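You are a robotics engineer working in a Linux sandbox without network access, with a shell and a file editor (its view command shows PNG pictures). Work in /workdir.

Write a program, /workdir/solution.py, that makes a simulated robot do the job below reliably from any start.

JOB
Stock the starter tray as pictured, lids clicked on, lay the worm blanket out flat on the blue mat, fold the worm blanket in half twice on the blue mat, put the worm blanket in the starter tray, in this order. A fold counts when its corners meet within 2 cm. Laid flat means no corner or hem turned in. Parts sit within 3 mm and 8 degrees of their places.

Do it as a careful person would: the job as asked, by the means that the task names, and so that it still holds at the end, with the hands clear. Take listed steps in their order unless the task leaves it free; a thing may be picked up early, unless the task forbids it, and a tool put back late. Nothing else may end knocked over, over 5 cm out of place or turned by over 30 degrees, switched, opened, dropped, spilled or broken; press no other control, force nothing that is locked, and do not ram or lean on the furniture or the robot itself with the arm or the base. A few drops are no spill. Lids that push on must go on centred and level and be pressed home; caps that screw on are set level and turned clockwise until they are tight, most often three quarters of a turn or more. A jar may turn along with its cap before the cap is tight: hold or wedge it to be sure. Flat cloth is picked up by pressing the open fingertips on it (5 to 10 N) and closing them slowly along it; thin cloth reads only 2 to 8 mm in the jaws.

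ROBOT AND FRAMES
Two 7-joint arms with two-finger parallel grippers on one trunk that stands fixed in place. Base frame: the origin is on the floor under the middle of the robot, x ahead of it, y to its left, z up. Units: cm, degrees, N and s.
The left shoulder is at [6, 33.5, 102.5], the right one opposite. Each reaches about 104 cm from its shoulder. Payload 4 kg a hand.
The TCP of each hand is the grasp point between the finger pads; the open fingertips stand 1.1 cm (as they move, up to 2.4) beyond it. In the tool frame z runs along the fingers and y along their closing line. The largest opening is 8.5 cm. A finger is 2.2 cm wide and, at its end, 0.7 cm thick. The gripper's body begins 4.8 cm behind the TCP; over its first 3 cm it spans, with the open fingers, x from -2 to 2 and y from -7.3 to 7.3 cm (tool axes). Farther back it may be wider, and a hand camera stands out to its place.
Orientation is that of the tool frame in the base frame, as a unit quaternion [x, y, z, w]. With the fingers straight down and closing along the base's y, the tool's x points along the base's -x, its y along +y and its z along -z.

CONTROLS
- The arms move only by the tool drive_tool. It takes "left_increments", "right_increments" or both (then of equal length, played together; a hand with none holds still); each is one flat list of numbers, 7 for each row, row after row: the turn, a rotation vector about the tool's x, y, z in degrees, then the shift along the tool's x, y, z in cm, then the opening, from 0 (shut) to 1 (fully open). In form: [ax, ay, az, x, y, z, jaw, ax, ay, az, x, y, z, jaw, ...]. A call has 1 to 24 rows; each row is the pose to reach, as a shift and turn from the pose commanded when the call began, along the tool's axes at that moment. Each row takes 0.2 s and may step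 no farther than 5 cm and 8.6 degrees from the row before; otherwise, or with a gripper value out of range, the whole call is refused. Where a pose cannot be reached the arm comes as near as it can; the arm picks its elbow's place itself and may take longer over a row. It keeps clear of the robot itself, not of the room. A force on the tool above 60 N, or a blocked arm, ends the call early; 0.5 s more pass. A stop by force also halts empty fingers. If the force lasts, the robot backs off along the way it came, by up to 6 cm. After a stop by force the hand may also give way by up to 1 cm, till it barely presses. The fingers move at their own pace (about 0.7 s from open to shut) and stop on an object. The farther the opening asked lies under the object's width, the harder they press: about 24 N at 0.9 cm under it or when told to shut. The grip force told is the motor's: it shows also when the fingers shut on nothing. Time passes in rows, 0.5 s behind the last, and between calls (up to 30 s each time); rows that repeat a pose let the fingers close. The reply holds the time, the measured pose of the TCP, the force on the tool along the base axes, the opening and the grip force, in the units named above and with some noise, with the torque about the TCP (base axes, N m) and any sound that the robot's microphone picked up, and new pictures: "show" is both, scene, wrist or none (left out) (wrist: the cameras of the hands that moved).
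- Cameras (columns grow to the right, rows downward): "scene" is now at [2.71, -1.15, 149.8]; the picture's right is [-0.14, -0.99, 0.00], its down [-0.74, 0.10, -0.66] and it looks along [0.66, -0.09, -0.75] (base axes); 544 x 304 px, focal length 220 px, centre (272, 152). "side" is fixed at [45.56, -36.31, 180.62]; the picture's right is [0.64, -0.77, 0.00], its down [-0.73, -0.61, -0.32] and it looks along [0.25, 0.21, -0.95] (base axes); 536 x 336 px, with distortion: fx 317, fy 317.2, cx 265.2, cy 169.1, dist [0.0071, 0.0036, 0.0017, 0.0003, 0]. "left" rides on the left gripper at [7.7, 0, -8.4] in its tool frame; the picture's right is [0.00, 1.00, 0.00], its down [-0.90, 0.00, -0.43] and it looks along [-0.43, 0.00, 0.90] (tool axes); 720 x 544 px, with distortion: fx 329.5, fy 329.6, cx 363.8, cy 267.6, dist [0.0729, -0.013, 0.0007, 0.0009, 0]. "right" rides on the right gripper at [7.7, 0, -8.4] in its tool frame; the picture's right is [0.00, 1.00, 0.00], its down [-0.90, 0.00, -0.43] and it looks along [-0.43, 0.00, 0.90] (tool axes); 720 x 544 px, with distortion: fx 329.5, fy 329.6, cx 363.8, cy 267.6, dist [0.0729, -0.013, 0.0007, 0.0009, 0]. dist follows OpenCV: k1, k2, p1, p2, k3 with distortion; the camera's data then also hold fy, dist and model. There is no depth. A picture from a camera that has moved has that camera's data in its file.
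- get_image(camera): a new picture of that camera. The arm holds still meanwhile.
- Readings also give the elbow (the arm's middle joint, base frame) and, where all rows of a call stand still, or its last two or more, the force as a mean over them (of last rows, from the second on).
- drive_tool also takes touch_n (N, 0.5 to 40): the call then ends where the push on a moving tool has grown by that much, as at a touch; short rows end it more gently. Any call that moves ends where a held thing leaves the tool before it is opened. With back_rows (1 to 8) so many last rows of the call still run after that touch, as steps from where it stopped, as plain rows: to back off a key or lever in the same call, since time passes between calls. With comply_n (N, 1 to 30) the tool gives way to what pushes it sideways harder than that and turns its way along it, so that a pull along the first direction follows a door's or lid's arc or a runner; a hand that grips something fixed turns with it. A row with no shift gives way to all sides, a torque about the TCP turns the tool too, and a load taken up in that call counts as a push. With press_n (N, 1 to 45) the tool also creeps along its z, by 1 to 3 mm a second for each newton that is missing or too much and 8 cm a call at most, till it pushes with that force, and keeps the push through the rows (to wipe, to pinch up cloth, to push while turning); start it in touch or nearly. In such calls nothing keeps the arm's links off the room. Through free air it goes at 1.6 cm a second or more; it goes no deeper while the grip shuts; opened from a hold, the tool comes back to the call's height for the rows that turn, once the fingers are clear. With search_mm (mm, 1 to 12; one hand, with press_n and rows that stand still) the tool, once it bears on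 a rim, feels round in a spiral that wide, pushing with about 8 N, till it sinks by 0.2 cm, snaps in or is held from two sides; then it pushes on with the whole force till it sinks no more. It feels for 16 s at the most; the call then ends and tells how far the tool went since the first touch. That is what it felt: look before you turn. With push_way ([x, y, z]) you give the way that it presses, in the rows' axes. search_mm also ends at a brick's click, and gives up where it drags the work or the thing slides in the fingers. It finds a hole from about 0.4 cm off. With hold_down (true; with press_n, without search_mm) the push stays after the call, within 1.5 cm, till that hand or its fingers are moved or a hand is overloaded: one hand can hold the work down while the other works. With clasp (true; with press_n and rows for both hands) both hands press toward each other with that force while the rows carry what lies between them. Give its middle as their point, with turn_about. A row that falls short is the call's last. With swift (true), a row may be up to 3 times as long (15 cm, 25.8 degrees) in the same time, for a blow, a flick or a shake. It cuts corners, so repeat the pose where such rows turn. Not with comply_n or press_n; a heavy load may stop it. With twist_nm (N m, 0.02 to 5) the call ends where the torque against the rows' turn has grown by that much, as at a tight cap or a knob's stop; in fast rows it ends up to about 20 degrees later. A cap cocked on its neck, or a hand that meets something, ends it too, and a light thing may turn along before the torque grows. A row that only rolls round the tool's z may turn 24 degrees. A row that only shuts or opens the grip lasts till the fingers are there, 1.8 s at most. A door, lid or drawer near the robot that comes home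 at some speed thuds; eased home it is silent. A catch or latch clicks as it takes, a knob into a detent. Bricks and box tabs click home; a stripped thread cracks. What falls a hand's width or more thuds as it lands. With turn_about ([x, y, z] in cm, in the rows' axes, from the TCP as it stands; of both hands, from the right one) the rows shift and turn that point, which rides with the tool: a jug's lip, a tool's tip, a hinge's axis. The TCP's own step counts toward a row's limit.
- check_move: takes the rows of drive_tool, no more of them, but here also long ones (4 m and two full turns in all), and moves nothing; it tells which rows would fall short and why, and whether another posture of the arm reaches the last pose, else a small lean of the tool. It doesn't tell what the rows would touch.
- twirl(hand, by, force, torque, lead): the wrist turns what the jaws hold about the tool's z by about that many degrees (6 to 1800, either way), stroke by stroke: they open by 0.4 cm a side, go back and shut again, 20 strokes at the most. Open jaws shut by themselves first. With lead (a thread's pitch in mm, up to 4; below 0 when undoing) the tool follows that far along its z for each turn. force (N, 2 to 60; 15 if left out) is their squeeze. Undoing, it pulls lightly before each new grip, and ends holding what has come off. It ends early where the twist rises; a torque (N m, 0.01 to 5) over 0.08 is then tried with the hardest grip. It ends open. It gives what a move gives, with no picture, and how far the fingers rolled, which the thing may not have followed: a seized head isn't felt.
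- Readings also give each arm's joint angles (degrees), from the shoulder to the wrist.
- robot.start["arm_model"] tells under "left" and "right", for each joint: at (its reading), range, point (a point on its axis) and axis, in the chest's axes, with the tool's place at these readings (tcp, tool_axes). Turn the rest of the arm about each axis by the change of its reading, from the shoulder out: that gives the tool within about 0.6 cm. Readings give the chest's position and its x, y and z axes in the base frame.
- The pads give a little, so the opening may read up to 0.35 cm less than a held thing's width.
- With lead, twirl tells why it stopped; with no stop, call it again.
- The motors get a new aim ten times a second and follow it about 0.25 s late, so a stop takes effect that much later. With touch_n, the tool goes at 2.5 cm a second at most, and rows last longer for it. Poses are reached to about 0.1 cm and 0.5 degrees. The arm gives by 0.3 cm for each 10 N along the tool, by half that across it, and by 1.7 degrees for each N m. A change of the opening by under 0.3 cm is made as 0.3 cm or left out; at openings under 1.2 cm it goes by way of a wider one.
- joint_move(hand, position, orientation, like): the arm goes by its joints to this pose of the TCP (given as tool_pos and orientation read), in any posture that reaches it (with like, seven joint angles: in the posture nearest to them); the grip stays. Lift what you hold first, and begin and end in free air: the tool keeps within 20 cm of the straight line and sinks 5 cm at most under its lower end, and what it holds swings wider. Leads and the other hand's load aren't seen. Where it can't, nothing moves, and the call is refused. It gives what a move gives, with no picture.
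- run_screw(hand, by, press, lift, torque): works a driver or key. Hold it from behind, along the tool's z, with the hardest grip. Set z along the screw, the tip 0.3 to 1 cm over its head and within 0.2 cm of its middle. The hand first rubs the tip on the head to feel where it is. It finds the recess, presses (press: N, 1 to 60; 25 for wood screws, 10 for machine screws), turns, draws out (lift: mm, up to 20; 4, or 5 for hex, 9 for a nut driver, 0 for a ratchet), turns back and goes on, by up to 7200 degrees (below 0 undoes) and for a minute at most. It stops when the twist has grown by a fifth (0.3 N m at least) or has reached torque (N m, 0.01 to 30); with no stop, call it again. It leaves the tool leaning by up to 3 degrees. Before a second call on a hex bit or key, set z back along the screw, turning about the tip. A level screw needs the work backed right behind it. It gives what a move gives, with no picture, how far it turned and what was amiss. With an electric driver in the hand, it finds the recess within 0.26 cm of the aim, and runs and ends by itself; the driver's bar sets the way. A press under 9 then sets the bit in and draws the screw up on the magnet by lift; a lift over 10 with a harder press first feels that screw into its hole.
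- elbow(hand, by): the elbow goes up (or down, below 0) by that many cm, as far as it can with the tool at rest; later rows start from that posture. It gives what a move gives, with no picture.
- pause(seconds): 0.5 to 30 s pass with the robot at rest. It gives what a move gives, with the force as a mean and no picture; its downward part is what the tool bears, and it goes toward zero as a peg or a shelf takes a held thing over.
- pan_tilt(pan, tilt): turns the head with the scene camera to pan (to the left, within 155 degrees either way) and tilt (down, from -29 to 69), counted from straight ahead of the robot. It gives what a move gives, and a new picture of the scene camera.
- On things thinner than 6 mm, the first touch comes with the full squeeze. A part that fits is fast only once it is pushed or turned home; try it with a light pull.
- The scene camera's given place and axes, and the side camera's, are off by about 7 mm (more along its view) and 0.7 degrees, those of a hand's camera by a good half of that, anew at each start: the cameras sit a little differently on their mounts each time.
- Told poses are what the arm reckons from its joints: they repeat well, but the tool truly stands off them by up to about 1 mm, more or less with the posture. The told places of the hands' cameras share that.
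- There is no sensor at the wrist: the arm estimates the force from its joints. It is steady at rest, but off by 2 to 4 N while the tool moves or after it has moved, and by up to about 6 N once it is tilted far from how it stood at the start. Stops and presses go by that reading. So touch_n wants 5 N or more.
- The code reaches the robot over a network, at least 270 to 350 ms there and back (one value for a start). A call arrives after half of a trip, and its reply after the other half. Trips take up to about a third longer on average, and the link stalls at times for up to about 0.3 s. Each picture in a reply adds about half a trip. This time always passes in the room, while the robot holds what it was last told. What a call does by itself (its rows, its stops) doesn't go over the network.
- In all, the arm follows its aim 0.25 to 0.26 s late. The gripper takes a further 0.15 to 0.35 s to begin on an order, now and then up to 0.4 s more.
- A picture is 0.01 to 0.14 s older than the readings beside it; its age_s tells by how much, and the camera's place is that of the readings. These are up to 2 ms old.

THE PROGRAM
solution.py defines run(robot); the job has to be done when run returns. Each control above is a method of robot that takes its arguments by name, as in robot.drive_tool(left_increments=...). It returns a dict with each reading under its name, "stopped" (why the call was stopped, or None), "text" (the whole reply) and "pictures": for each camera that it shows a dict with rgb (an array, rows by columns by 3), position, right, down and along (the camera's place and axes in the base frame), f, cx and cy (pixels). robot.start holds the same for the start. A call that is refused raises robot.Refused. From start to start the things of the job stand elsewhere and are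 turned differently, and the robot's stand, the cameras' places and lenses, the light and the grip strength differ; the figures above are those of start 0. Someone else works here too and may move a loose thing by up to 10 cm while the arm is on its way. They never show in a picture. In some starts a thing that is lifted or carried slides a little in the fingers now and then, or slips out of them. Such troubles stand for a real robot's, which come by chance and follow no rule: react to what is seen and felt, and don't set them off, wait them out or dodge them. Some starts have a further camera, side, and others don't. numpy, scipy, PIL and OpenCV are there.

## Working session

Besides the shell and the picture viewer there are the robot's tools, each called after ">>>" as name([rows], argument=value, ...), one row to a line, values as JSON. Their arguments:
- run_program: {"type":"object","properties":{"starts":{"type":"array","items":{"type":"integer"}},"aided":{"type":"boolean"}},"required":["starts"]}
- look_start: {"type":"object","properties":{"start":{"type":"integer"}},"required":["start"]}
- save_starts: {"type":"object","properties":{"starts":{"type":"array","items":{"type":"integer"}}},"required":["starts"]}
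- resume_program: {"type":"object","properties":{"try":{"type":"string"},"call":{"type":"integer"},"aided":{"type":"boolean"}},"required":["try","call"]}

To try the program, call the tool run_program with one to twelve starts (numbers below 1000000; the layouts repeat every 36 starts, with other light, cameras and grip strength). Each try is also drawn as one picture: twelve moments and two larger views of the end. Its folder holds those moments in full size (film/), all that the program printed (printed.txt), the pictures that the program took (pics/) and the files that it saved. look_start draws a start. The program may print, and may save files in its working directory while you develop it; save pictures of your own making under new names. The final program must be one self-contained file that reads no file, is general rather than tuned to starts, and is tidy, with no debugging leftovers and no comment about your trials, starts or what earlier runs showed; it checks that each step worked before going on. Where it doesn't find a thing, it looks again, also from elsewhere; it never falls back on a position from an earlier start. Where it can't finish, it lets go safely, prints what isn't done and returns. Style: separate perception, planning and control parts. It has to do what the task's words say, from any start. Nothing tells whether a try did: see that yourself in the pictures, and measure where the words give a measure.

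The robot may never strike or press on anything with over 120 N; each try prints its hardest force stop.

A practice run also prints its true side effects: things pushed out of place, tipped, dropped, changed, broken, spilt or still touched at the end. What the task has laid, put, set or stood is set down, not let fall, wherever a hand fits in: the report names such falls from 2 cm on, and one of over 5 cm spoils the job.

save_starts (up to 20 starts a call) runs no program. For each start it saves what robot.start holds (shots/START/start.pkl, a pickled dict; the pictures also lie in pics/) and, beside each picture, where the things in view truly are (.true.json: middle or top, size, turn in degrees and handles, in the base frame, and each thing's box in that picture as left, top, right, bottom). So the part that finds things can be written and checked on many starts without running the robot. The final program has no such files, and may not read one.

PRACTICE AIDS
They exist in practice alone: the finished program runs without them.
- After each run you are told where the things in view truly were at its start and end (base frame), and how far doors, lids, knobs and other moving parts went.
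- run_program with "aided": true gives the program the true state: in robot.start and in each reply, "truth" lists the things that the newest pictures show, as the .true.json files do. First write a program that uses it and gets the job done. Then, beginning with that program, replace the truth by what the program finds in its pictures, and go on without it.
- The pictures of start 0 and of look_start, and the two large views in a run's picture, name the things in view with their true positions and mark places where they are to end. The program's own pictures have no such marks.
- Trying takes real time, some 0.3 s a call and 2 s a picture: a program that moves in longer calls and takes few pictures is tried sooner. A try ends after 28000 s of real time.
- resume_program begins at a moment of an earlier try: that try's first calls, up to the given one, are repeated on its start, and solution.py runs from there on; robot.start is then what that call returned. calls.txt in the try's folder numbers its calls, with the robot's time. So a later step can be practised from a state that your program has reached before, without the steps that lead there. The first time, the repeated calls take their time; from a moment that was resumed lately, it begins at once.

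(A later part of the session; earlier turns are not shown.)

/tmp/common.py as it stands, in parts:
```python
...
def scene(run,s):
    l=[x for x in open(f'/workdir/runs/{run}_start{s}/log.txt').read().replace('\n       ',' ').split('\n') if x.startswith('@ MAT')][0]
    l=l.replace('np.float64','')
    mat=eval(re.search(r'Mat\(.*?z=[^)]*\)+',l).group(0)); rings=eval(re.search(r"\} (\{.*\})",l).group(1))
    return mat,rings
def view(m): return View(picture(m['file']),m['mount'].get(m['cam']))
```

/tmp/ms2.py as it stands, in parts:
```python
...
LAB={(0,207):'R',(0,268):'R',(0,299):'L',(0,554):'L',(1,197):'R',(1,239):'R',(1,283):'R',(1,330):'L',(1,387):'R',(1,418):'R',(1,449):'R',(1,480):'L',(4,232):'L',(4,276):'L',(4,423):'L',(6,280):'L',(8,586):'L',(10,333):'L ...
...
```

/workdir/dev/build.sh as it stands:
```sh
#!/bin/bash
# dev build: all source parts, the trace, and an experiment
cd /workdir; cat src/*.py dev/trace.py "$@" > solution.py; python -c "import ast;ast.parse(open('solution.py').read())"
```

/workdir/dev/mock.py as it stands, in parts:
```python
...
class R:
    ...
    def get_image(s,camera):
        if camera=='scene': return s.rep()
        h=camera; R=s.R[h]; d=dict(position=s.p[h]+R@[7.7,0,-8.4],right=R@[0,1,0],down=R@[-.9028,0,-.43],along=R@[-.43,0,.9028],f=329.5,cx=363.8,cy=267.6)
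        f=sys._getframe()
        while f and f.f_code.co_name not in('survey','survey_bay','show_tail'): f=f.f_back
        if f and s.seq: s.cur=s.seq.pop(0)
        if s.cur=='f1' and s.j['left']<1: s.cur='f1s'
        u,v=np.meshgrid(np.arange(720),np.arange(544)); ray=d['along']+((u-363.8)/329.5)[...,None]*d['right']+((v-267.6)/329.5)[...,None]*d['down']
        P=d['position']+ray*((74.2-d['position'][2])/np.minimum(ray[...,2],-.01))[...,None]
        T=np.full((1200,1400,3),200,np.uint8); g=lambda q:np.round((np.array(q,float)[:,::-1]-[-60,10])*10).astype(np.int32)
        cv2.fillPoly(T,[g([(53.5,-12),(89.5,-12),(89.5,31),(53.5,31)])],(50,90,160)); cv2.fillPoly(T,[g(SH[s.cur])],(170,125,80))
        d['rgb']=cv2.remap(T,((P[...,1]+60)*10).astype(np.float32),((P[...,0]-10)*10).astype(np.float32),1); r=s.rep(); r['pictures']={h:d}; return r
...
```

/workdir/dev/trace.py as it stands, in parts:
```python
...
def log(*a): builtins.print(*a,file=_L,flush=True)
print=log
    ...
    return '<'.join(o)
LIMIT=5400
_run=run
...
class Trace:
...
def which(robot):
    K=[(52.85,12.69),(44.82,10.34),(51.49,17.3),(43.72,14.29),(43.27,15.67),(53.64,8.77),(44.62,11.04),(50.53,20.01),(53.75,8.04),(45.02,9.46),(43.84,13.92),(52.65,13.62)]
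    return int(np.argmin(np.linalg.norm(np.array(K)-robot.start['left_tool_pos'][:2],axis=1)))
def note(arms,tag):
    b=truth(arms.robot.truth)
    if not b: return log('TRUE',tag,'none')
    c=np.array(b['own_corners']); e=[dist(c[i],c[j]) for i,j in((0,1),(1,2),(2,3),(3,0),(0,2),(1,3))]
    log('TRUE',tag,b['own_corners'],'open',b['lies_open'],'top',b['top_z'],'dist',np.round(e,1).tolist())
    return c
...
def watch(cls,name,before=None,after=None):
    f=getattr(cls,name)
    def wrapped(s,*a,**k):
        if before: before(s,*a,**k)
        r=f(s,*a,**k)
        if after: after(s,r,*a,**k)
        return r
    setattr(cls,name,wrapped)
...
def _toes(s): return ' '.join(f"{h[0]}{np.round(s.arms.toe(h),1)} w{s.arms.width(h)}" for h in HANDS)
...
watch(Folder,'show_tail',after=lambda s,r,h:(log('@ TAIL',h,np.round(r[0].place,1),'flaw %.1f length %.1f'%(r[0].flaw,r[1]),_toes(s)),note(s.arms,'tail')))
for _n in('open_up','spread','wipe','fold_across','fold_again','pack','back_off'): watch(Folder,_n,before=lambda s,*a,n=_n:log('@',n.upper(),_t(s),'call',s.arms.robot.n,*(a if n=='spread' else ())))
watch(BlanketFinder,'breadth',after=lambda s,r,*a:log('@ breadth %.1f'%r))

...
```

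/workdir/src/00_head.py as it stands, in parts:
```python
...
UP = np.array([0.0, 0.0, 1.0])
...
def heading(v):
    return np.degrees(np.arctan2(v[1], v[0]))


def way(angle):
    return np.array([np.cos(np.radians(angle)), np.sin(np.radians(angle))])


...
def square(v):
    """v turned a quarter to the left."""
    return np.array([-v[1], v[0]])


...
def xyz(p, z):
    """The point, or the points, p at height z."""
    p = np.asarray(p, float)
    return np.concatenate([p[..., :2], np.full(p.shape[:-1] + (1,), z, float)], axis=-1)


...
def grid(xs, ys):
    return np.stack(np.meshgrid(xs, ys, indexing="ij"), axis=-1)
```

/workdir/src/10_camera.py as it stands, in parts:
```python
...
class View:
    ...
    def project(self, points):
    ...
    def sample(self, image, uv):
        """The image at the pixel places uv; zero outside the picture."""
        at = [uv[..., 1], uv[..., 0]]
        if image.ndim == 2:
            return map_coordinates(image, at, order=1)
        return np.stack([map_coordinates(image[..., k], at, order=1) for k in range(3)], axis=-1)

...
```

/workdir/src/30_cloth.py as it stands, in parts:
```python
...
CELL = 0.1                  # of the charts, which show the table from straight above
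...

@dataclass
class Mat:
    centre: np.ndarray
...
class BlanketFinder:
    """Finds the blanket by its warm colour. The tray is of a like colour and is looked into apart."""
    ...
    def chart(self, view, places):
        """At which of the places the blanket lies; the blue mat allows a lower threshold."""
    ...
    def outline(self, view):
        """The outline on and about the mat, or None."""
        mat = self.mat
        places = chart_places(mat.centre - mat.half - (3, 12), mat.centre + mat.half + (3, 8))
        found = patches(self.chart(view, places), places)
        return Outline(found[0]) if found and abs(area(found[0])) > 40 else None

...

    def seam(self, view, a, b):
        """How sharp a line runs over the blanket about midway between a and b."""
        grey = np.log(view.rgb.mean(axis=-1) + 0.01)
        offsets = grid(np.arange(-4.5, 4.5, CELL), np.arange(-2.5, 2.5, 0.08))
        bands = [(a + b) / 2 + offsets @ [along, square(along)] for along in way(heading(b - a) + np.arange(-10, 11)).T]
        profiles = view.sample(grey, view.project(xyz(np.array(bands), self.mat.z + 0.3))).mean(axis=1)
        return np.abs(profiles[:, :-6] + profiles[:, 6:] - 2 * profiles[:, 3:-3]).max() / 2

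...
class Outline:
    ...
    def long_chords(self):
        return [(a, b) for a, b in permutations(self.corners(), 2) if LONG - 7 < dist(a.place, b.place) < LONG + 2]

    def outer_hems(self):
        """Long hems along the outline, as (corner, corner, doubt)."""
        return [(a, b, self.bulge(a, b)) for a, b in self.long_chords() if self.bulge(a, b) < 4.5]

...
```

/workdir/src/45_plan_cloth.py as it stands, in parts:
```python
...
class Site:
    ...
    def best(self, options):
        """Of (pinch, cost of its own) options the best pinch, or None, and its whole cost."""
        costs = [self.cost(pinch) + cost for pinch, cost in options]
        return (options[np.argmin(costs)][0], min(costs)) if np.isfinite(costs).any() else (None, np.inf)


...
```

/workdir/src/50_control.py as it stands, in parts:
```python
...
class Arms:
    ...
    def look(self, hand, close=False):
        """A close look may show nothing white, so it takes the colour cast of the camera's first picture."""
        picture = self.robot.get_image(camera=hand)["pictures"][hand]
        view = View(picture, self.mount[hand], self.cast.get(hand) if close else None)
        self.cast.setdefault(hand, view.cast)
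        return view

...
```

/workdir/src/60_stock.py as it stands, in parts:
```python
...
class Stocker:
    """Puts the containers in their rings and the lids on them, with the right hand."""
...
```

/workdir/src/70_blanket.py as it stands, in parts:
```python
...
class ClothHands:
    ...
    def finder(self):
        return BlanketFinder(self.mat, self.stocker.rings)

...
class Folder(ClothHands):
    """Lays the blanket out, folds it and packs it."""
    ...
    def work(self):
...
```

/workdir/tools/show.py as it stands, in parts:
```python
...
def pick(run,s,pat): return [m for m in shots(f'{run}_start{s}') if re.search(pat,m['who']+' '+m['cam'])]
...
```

View /workdir/v/a.png

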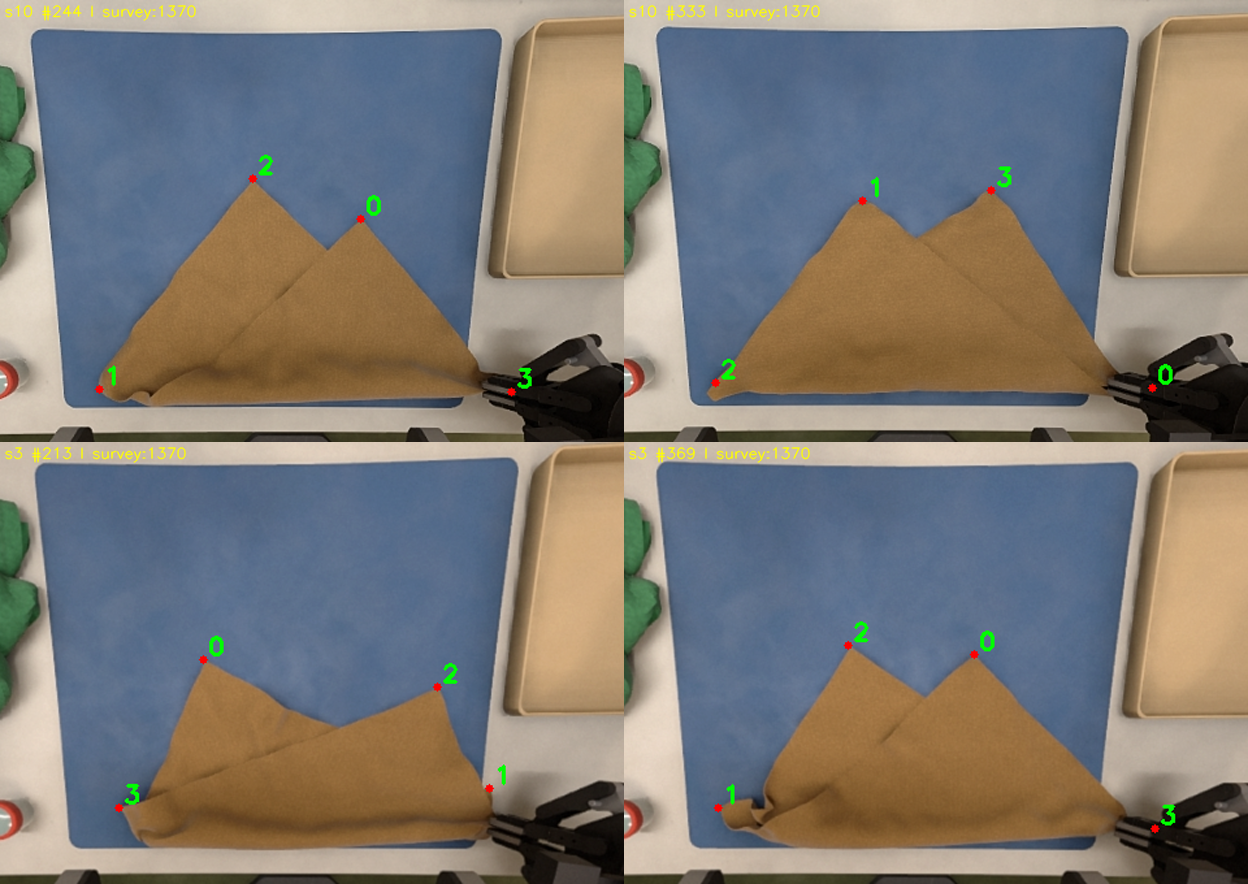

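```bash
cd /workdir && cat > /tmp/ed.py <<'E'
def sub(f,a,b,n=1):
    f='/workdir/'+f; s=open(f).read(); assert s.count(a)>=1,(f,a); open(f,'w').write(s.replace(a,b,n))
def between(f,a,b,new):
    f='/workdir/'+f; s=open(f).read(); i=s.index(a); j=s.index(b,i) if b else len(s); open(f,'w').write(s[:i]+new+s[j:])
C='src/30_cloth.py';P='src/45_plan_cloth.py';B='src/70_blanket.py';K='src/50_control.py';S='src/60_stock.py'
E
python - <<'E'
exec(open('/tmp/ed.py').read())
between(C,'    def seam(self','@dataclass\nclass Corner','''    def seam(self, view, peak, toward):
        """How sharp a line runs over the blanket, some way from a corner and about toward another."""
        grey = np.log(view.rgb.mean(axis=-1) + 0.01)
        sharpness = []
        for along in way(heading(toward - peak) + np.arange(-20, 20.1, 1.0)).T:
            band = peak + grid(np.arange(9, 18, CELL), np.arange(-2.2, 2.2, 0.08)) @ [along, square(along)]
            inside = cv2.erode(self.chart(view, band).astype(np.uint8), np.ones((11, 17)))[:, 3:-3]
            shade = view.sample(grey, view.project(xyz(band, self.mat.z + 0.3)))
            sharpness.append(np.abs(((shade[:, :-6] + shade[:, 6:] - 2 * shade[:, 3:-3]) * inside).mean(axis=0)).max())
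        return max(sharpness) / 2

    def upper_hems(self, view, outline):
        """Of the blanket doubled along its diagonal: long hems that run over it, as (corner, corner, doubt)."""
        seams = [(a, b, self.seam(view, a.place, b.place)) for a, b in outline.long_chords()
                 if a.place[0] > b.place[0] + 7]
        return [(a, b, 0.3 / seam) for a, b, seam in seams if seam > 0.012]


''')
sub(C,'LONG - 7 < dist','LONG - 8 < dist')
E
cat > /tmp/ms3.py <<'E'
exec(open('/tmp/ms2.py').read().split('def seam')[0])
for s in range(12):
    mat,rings=scene('024',s); F=BlanketFinder(mat,rings); out=[]
    for m in pick('024',s,'survey'):
        if 'open_up' in m['who']:
            v=view(m); o=F.outline(v); best={}
            for a,b in o.long_chords():
                if a.place[0]>b.place[0]+7:
                    k='R' if a.place[1]<b.place[1] else 'L'; best[k]=max(best.get(k,0),round(1000*F.seam(v,a.place,b.place)))
            l=LAB.get((s,m['n']),'R'); out.append(f"{m['n']}{l}:{best.get(l,'-')}/{best.get('L' if l=='R' else 'R','-')}")
    print(s,' '.join(out))
E
time python /tmp/ms3.py
```

```text
0 207R:27/11 268R:23/16 299L:7/- 513L:9/- 554L:26/11
1 197R:16/8 239R:36/- 283R:-/- 330L:23/6 387R:28/- 418R:20/- 449R:23/- 480L:4/8
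2 208R:20/5 249R:29/8 291R:71/18 378R:28/14
3 213R:35/17 369R:34/6 441R:-/6 525?:-/-
4 232L:24/6 276L:24/6 423L:26/5 567R:11/6
5 241R:26/5 299R:-/7 537R:15/4 579R:37/5
6 207R:18/7 280L:36/7 477R:31/7 583?:-/-
7 243R:28/6 302R:12/7 413R:34/6 455R:37/6 568R:23/6
8 263*:-/62 460R:18/5 531R:27/4 586L:5/-
9 260R:45/8 406R:25/- 462R:17/9
10 244R:52/6 333L:29/7 374L:23/6 414L:21/8 564R:58/6
11 264R:27/10 459L:24/-
real	0m32.280s
user	0m31.477s
sys	0m1.055s
```

```bash
cd /workdir && python - <<'E'
exec(open('/tmp/ed.py').read())
T='dev/trace.py'
sub(T,"*(a if n=='spread' else ())))","*((a[1],) if n=='spread' else ([np.round(v[1],1) for v in a[0].values()] if n=='wipe' else ()))))")
sub(T,"watch(BlanketFinder,'breadth'","watch(BlanketFinder,'upper_hems',after=lambda s,r,*a:log('@ upper',[(np.round(a.place).tolist(),np.round(b.place).tolist(),round(300/d)) for a,b,d in r]))\nwatch(BlanketFinder,'edge',after=lambda s,r,v,p,i:log('@ edge',np.round(p,2),'->',r))\nwatch(Folder,'__init__',after=lambda s,r,a,st:setattr(a.robot,'folder',s))\nwatch(BlanketFinder,'breadth'")
sub(T,"LIMIT=5400","LIMIT=4600")
E
cat > exp/v25.py <<'E'
import random
def main(robot):
    global corner_pinches
    rng=random.Random(which(robot)); V={}
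    stock=Stocker.stock
    def tolerant(s):
        try: stock(s)
        except Trouble as e: log('@ STOCK GAVE UP',e,s.filled)
    Stocker.stock=tolerant
    plain=corner_pinches
    def varied(hand,corner,clean=False):
        P=plain(hand,corner,clean)
        if clean:
            P[0]={'N1':P[0],'N0':replace(P[0],depth=0.4,pitch=0,opening=5.4,shift=1.3),'N2':replace(P[0],depth=1.6,pitch=20,opening=4.2)}[V['near']]
            P[1]=replace(P[1],depth=V['far'])
        return P
    corner_pinches=varied
    choose,spread,unpinch,close_on=Folder.choose_hem,Folder.spread,Folder.unpinch,Folder.close_on
    def choose_hem(s,o):
        V.update(near=rng.choice(['N1','N1','N2','N0']),far=rng.choice([1.9,1.6]),rel=rng.choice(['R1','R1','R0']),first=rng.choice(['free','free','held']))
        return choose(s,o)
    def spread2(s,P,body):
        log('@ VAR',V); s.unpinch=(lambda h:unpinch(s,h)) if V['rel']=='R1' else s.let_go
        try: spread(s,P,body)
        finally: del s.unpinch
        if V['first']=='held': s.wipes=[-w for w in s.wipes]
    def close2(s,P):
        if sys._getframe(1).f_code.co_name=='take_both_hems': s.arms.look('left',True); log('@ rocked',_toes(s))
        close_on(s,P)
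    Folder.choose_hem,Folder.spread,Folder.close_on=choose_hem,spread2,close2
    t=Trace(robot); _run(t); note(t.arms,'END')
    while t.folder.done==4 and 'mock' not in __import__('os').getcwd():
        t.folder.done=t.folder.openings=0; t.folder.work(); log('done'); note(t.arms,'END')
E
dev/build.sh exp/v25.py && sed -i "s/if s.cur=='f1' and s.j\['left'\]<1/if s.cur=='f1' and s.j['left']<1/" dev/mock.py && python dev/mock.py heap,tail,tri,heap,tail,skew,near,near,flat,flat,f1,f2,bay; grep -v '^TRUE\|PIC\|^[0-9]* t' /tmp/mock/log.txt | cut -c1-200 | head -90
```

```text
@ MAT Mat(centre=array([71.5,  9.5]), half=array([18.05, 21.55]), angle=np.float64(0.004946458645142177), z=74.2) {'left': array([-0.01,  0.04,  0.01,  0.03,  0.01,  0.01]), 'right': array([0., 0., 0.
@ SEEN t11 cover 0.18 sides [8.1, 16.6, 16.5, 9.8] skew 7.8 bulge [0.3, 0.2, 2.5, 2.1] flaw [1.2, 3.2, 3.8, 2.7] mis [27.4, 19.1, 8.6] at [66.0, 7.6] 37
@ OPEN_UP t11 call 13
@ aim l tip [68.  17.8] in -102 d2.8 yaw -102 op4.6
@ close [68.  17.8]
@ held l[67.5 15.1 75.5] w0.3 r[ 51.6 -22.  101.4] w8.5
@ TAIL left [62.   2.4] flaw 4.0 length 46.6 l[ 62.   28.  102.2] w0.3 r[ 55.1  -8.5 101.6] w8.5
@ aim r tip [62.   2.4] in 90 d2.8 yaw 90 op4.6
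@ close [62.   2.4]
@ held l[ 62.   28.  102.2] w0.3 r[62.   5.1 75.5] w0.3
@ taut 40.5 l[65.5 26.8 96.2] w0.3 r[ 65.5 -13.8  96.2] w0.3 [array([0, 0, 0]), array([0, 0, 0])]
@ laid l[56.5 26.2 75.7] w0.3 r[ 56.5 -14.3  75.7] w0.3
@ SEEN t74 cover 0.45 sides [21.1, 40.1, 23.5, 14.2] skew 1.8 bulge [6.2, 0.1, 0.1, 0.3] flaw [0.9, 2.6, 4.2, 1.4] mis [23.0, 21.7, 21.7] at [62.8, 5.7] -0
@ upper []
@ OPEN_UP t74 call 38
@ aim l tip [56.2 25.7] in -72 d2.8 yaw -72 op4.6
@ close [56.1 25.8]
@ held l[57.  23.2 75.5] w0.3 r[ 51.6 -22.  101.4] w8.5
@ TAIL left [63.1 -2.8] flaw 3.7 length 51.8 l[ 62.   28.  102.2] w0.3 r[ 55.1  -8.5 101.6] w8.5
@ aim r tip [63.1 -2.8] in 82 d2.8 yaw 82 op4.6
@ close [63.  -2.8]
@ held l[ 62.   28.  102.2] w0.3 r[63.4 -0.1 75.5] w0.3
@ taut 40.5 l[65.5 26.8 96.2] w0.3 r[ 65.5 -13.7  96.2] w0.3 [array([0, 0, 0]), array([0, 0, 0])]
@ laid l[56.5 26.2 75.7] w0.3 r[ 56.5 -14.2  75.7] w0.3
@ SEEN t134 cover 0.16 sides [12.7, 26.6, 0.5, 16.7] skew 10.5 bulge [0.2, 0.2, 5.7, 0.1] flaw [3.7, 3.2, 5.4, 4.6] mis [26.7, 26.7, 12.8] at [62.0, 16.2] -21
@ upper []
@ OPEN_UP t134 call 62
@ aim r middle [62.2 20.6] in 44 d0 yaw 44 op5.5
@ close [62.2 20.6]
@ held l[ 51.6  32.  101.4] w8.5 r[62.2 20.6 75.4] w0.3
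@ TAIL right [79.6 25.9] flaw 0.9 length 63.9 l[ 55.1  19.5 101.6] w8.5 r[ 62.  -17.  102.2] w0.3
@ aim l tip [79.6 25.9] in -133 d3.2 yaw 47 op4.6
@ close [79.9 26. ]
@ held l[77.9 23.8 75.5] w0.3 r[ 62.  -17.  102.2] w0.3
@ taut 40.5 l[65.5 26.8 96.2] w0.3 r[ 65.5 -13.8  96.2] w0.3 [array([0, 0, 0]), array([0, 0, 0])]
@ laid l[56.5 26.3 75.7] w0.3 r[ 56.5 -14.3  75.7] w0.3
@ SEEN t192 cover 0.93 sides [25.2, 35.1, 26.9, 36.8] skew 2.3 bulge [0.1, 0.2, 0.1, 0.1] flaw [0.6, 1.3, 0.8, 0.3] mis [2.1, 18.4, 18.4] at [69.8, 8.9] 0
@ upper []
@ OPEN_UP t192 call 86
@ aim l tip [82.7 28. ] in -124 d3.2 yaw 56 op4.6
@ close [82.8 28.1]
@ held l[81.2 25.7 75.5] w0.3 r[ 51.6 -22.  101.4] w8.5
   FAR left 71.8 [81.23 25.76 90.16]
@ TAIL left [82.4 -8.9] flaw 0.3 length 58.0 l[ 62.   28.  102.2] w0.3 r[ 55.1  -8.5 101.6] w8.5
@ aim r tip [82.4 -8.9] in 135 d3.2 yaw -45 op4.6
@ close [82.8 -9. ]
@ held l[ 62.   28.  102.2] w0.3 r[80.8 -6.9 75.5] w0.3
@ taut 40.5 l[65.5 26.7 96.2] w0.3 r[ 65.5 -13.8  96.2] w0.3 [array([0, 0, 0]), array([0, 0, 0])]
@ laid l[56.5 26.2 75.7] w0.3 r[ 56.5 -14.3  75.7] w0.3
@ SEEN t248 cover 0.98 sides [26.8, 36.8, 26.7, 36.8] skew 0.0 bulge [0.1, 0.1, 0.1, 0.1] flaw [0.3, 0.3, 0.6, 0.4] mis [0.5, 18.4, 18.4] at [69.3, 9.5] 0
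@ FOLD_ACROSS t248 call 110
@ SEEN t249 cover 0.98 sides [26.8, 36.8, 26.7, 36.8] skew 0.0 bulge [0.1, 0.1, 0.1, 0.1] flaw [0.3, 0.3, 0.6, 0.4] mis [0.5, 18.4, 18.4] at [69.3, 9.5] 0
@ aim l edge [82.7 10. ] in -180 d2.0 yaw 0 op4.0 | r edge [55.9 10. ] in 0 d1.3 yaw 0 op4.0
@ edge [82.71 10.  ] -> [82.93 10.  ]
@ edge [55.92  9.97] -> [55.76  9.97]
@ close [82.9 10. ] | [55.8 10. ]
@ held l[81.2 10.  75.6] w0.3 r[57.  10.  75.6] w0.3
@ laid l[80.  -2.5 75.1] w0.3 r[55.6 -2.5 75.1] w0.3
   FAR left 71.6 [79.97 -3.56 87.13]
   FAR left 72.1 [79.97 -3.56 89.33]
@ FOLD_AGAIN t275 call 124
@ SEEN t280 cover 0.48 sides [26.8, 18.2, 26.8, 18.1] skew 0.1 bulge [0.1, 0.1, 0.1, 0.0] flaw [0.3, 0.3, 0.0, 0.3] mis [19.1, 0.4, 13.5] at [68.6, 5.2] 0
@ aim l edge [68.6 14.3] in -90 d-0.65 yaw -90 op3.8
@ edge [68.62 14.31] -> [68.62 14.23]
@ edge [68.62 13.23] -> [68.62 14.09]
@ rocked l[68.6 13.  74.7] w3.8 r[ 51.6 -22.  101.4] w8.5
@ close [68.6 14.2]
@ held l[68.6 13.2 75.6] w0.3 r[ 51.6 -22.  101.4] w8.5
@ breadth 22.8
@ aim r edge [68.5 -3.8] in 90 d1.3 yaw 90 op3.8
@ edge [68.55 -3.85] -> [68.55 -3.97]
@ close [68.5 -4. ]
@ held l[68.6 13.2 76.9] w0.3 r[68.6 -2.7 75.6] w0.3
@ laid l[60.  13.3 75.1] w0.3 r[60.  -2.8 75.1] w0.3
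@ PACK t324 call 149
@ SEEN t334 cover 0.24 sides [13.1, 18.1, 13.0, 18.2] skew 0.0 bulge [0.1, 0.1, 0.1, 0.0] flaw [0.3, 0.3, 0.3, 0.3] mis [19.1, 14.2, 0.3] at [65.3, 5.2] 0
@ aim l edge [58.8 11.3] in 0 d-0.1 yaw -90 op4.2 | r edge [58.8 -0.8] in 0 d-0.1 yaw 90 op4.2
@ edge [58.76 11.25] -> [58.52 11.25]
@ edge [58.8  -0.82] -> [58.52 -0.82]
@ close [58.5 11.3] | [58.5 -0.8]
@ held l[60.2 12.4 75.6] w0.3 r[60.2 -1.9 75.6] w0.3
@ laid l[ 73.5 -19.1  75.4] w0.3 r[ 73.5 -33.5  75.4] w0.3
@ SEEN t370 cover 0.23 sides [12.9, 17.9, 12.8, 17.9] skew 0.0 bulge [0.0, 0.0, 0.0, 0.1] flaw [0.1, 0.1, 0.3, 0.3] mis [19.3, 14.4, 0.5] at [78.1, -26.3] 0
done
```

```bash
cd /workdir && python - <<'E'
exec(open('/tmp/ed.py').read())
between(B,'        if self.doubled and self.spreads < 2:','        plans = plan_hems','''        hems = outline.outer_hems() if outline.cover > np.interp(self.spreads, (1, 6), (0.6, 0.85)) else []
        if self.doubled and self.spreads < 2 and not hems:
            hems = self.finder.upper_hems(self.view, outline)
''')
E
sed -i 's/rng=random.Random(which(robot))/rng=random.Random(int(100*robot.start["left_tool_pos"][0]))/' exp/v25.py
dev/build.sh exp/v25.py && python dev/mock.py heap,tail,skew,near,near,near,flat,flat,f1,f2,bay; grep -v '^TRUE\|PIC\|^[0-9]* t' /tmp/mock/log.txt | cut -c1-160 | sed -n 11,36p
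```

```text
@ taut 40.5 l[65.5 26.8 96.2] w0.3 r[ 65.5 -13.8  96.2] w0.3 [array([0, 0, 0]), array([0, 0, 0])]
@ laid l[56.5 26.2 75.7] w0.3 r[ 56.5 -14.3  75.7] w0.3
@ SEEN t74 cover 0.84 sides [17.8, 35.2, 25.6, 35.6] skew 3.9 bulge [0.1, 0.0, 4.8, 0.1] flaw [0.9, 2.7, 0.3, 0.6] mis [9.4, 17.2, 17.2] at [68.5, 6.8] 0
39 CHECK can_move:1083<<genexpr><choose_hem every row is in reach
@ VAR {'near': 'N1', 'far': 1.6, 'rel': 'R1', 'first': 'free'}
@ SPREAD t74 call 39 1
@ aim l tip [79.8 25.8] in -133 d1.6 yaw 47 op4.4 | r tip [80.8 -9.8] in 136 d1.6 yaw -44 op4.4
@ close [79.9 26. ] | [ 81. -10.]
@ held l[79.  25.  75.5] w0.3 r[80.  -9.  75.6] w0.3
@ taut 35.7 l[69.5 26.3 92.2] w0.3 r[69.5 -9.4 92.2] w0.3 [array([0, 0, 0]), array([0, 0, 0])]
@ laid l[82.7 27.3 74.8] w0.3 r[82.7 -8.3 74.8] w0.3
@ SEEN t111 cover 0.93 sides [25.2, 35.3, 26.8, 36.7] skew 2.4 bulge [0.0, 0.1, 0.2, 0.1] flaw [0.6, 1.3, 0.9, 0.4] mis [2.0, 18.3, 18.3] at [69.8, 8.9] 0
@ WIPE t111 call 56 [-1.7  1.3] [-1.8 -1.1]
@ SEEN t124 cover 0.93 sides [25.2, 35.2, 26.8, 36.7] skew 2.4 bulge [0.0, 0.2, 0.2, 0.1] flaw [0.6, 1.4, 0.9, 0.4] mis [2.0, 18.3, 18.3] at [69.8, 8.9] 0
@ WIPE t124 call 63 [1.  1.2] [ 1.  -1.2]
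@ SEEN t139 cover 0.93 sides [25.2, 35.1, 26.9, 36.8] skew 2.3 bulge [0.1, 0.2, 0.1, 0.1] flaw [0.6, 1.3, 0.8, 0.4] mis [2.1, 18.4, 18.4] at [69.8, 8.9] 0
71 CHECK can_move:1083<<genexpr><choose_hem every row is in reach
@ VAR {'near': 'N2', 'far': 1.6, 'rel': 'R1', 'first': 'held'}
@ SPREAD t139 call 71 -1
@ aim l tip [57.5 26.3] in -46 d1.6 yaw -46 op4.2 | r tip [55.8 -8.7] in 43 d1.6 yaw 43 op4.2
@ close [57.5 26.5] | [55.8 -8.9]
@ held l[58.6 25.4 75.6] w0.3 r[56.9 -7.8 75.6] w0.3
@ taut 35.7 l[69.5 26.4 92.2] w0.3 r[69.5 -9.4 92.2] w0.3 [array([0, 0, 0]), array([0, 0, 0])]
@ laid l[55.9 27.3 74.8] w0.3 r[55.9 -8.4 74.8] w0.3
@ SEEN t175 cover 0.98 sides [26.8, 36.8, 26.8, 36.7] skew 0.0 bulge [0.0, 0.1, 0.1, 0.1] flaw [0.3, 0.3, 0.7, 0.4] mis [0.5, 18.4, 18.4] at [69.3, 9.5] 0
@ FOLD_ACROSS t175 call 88
```

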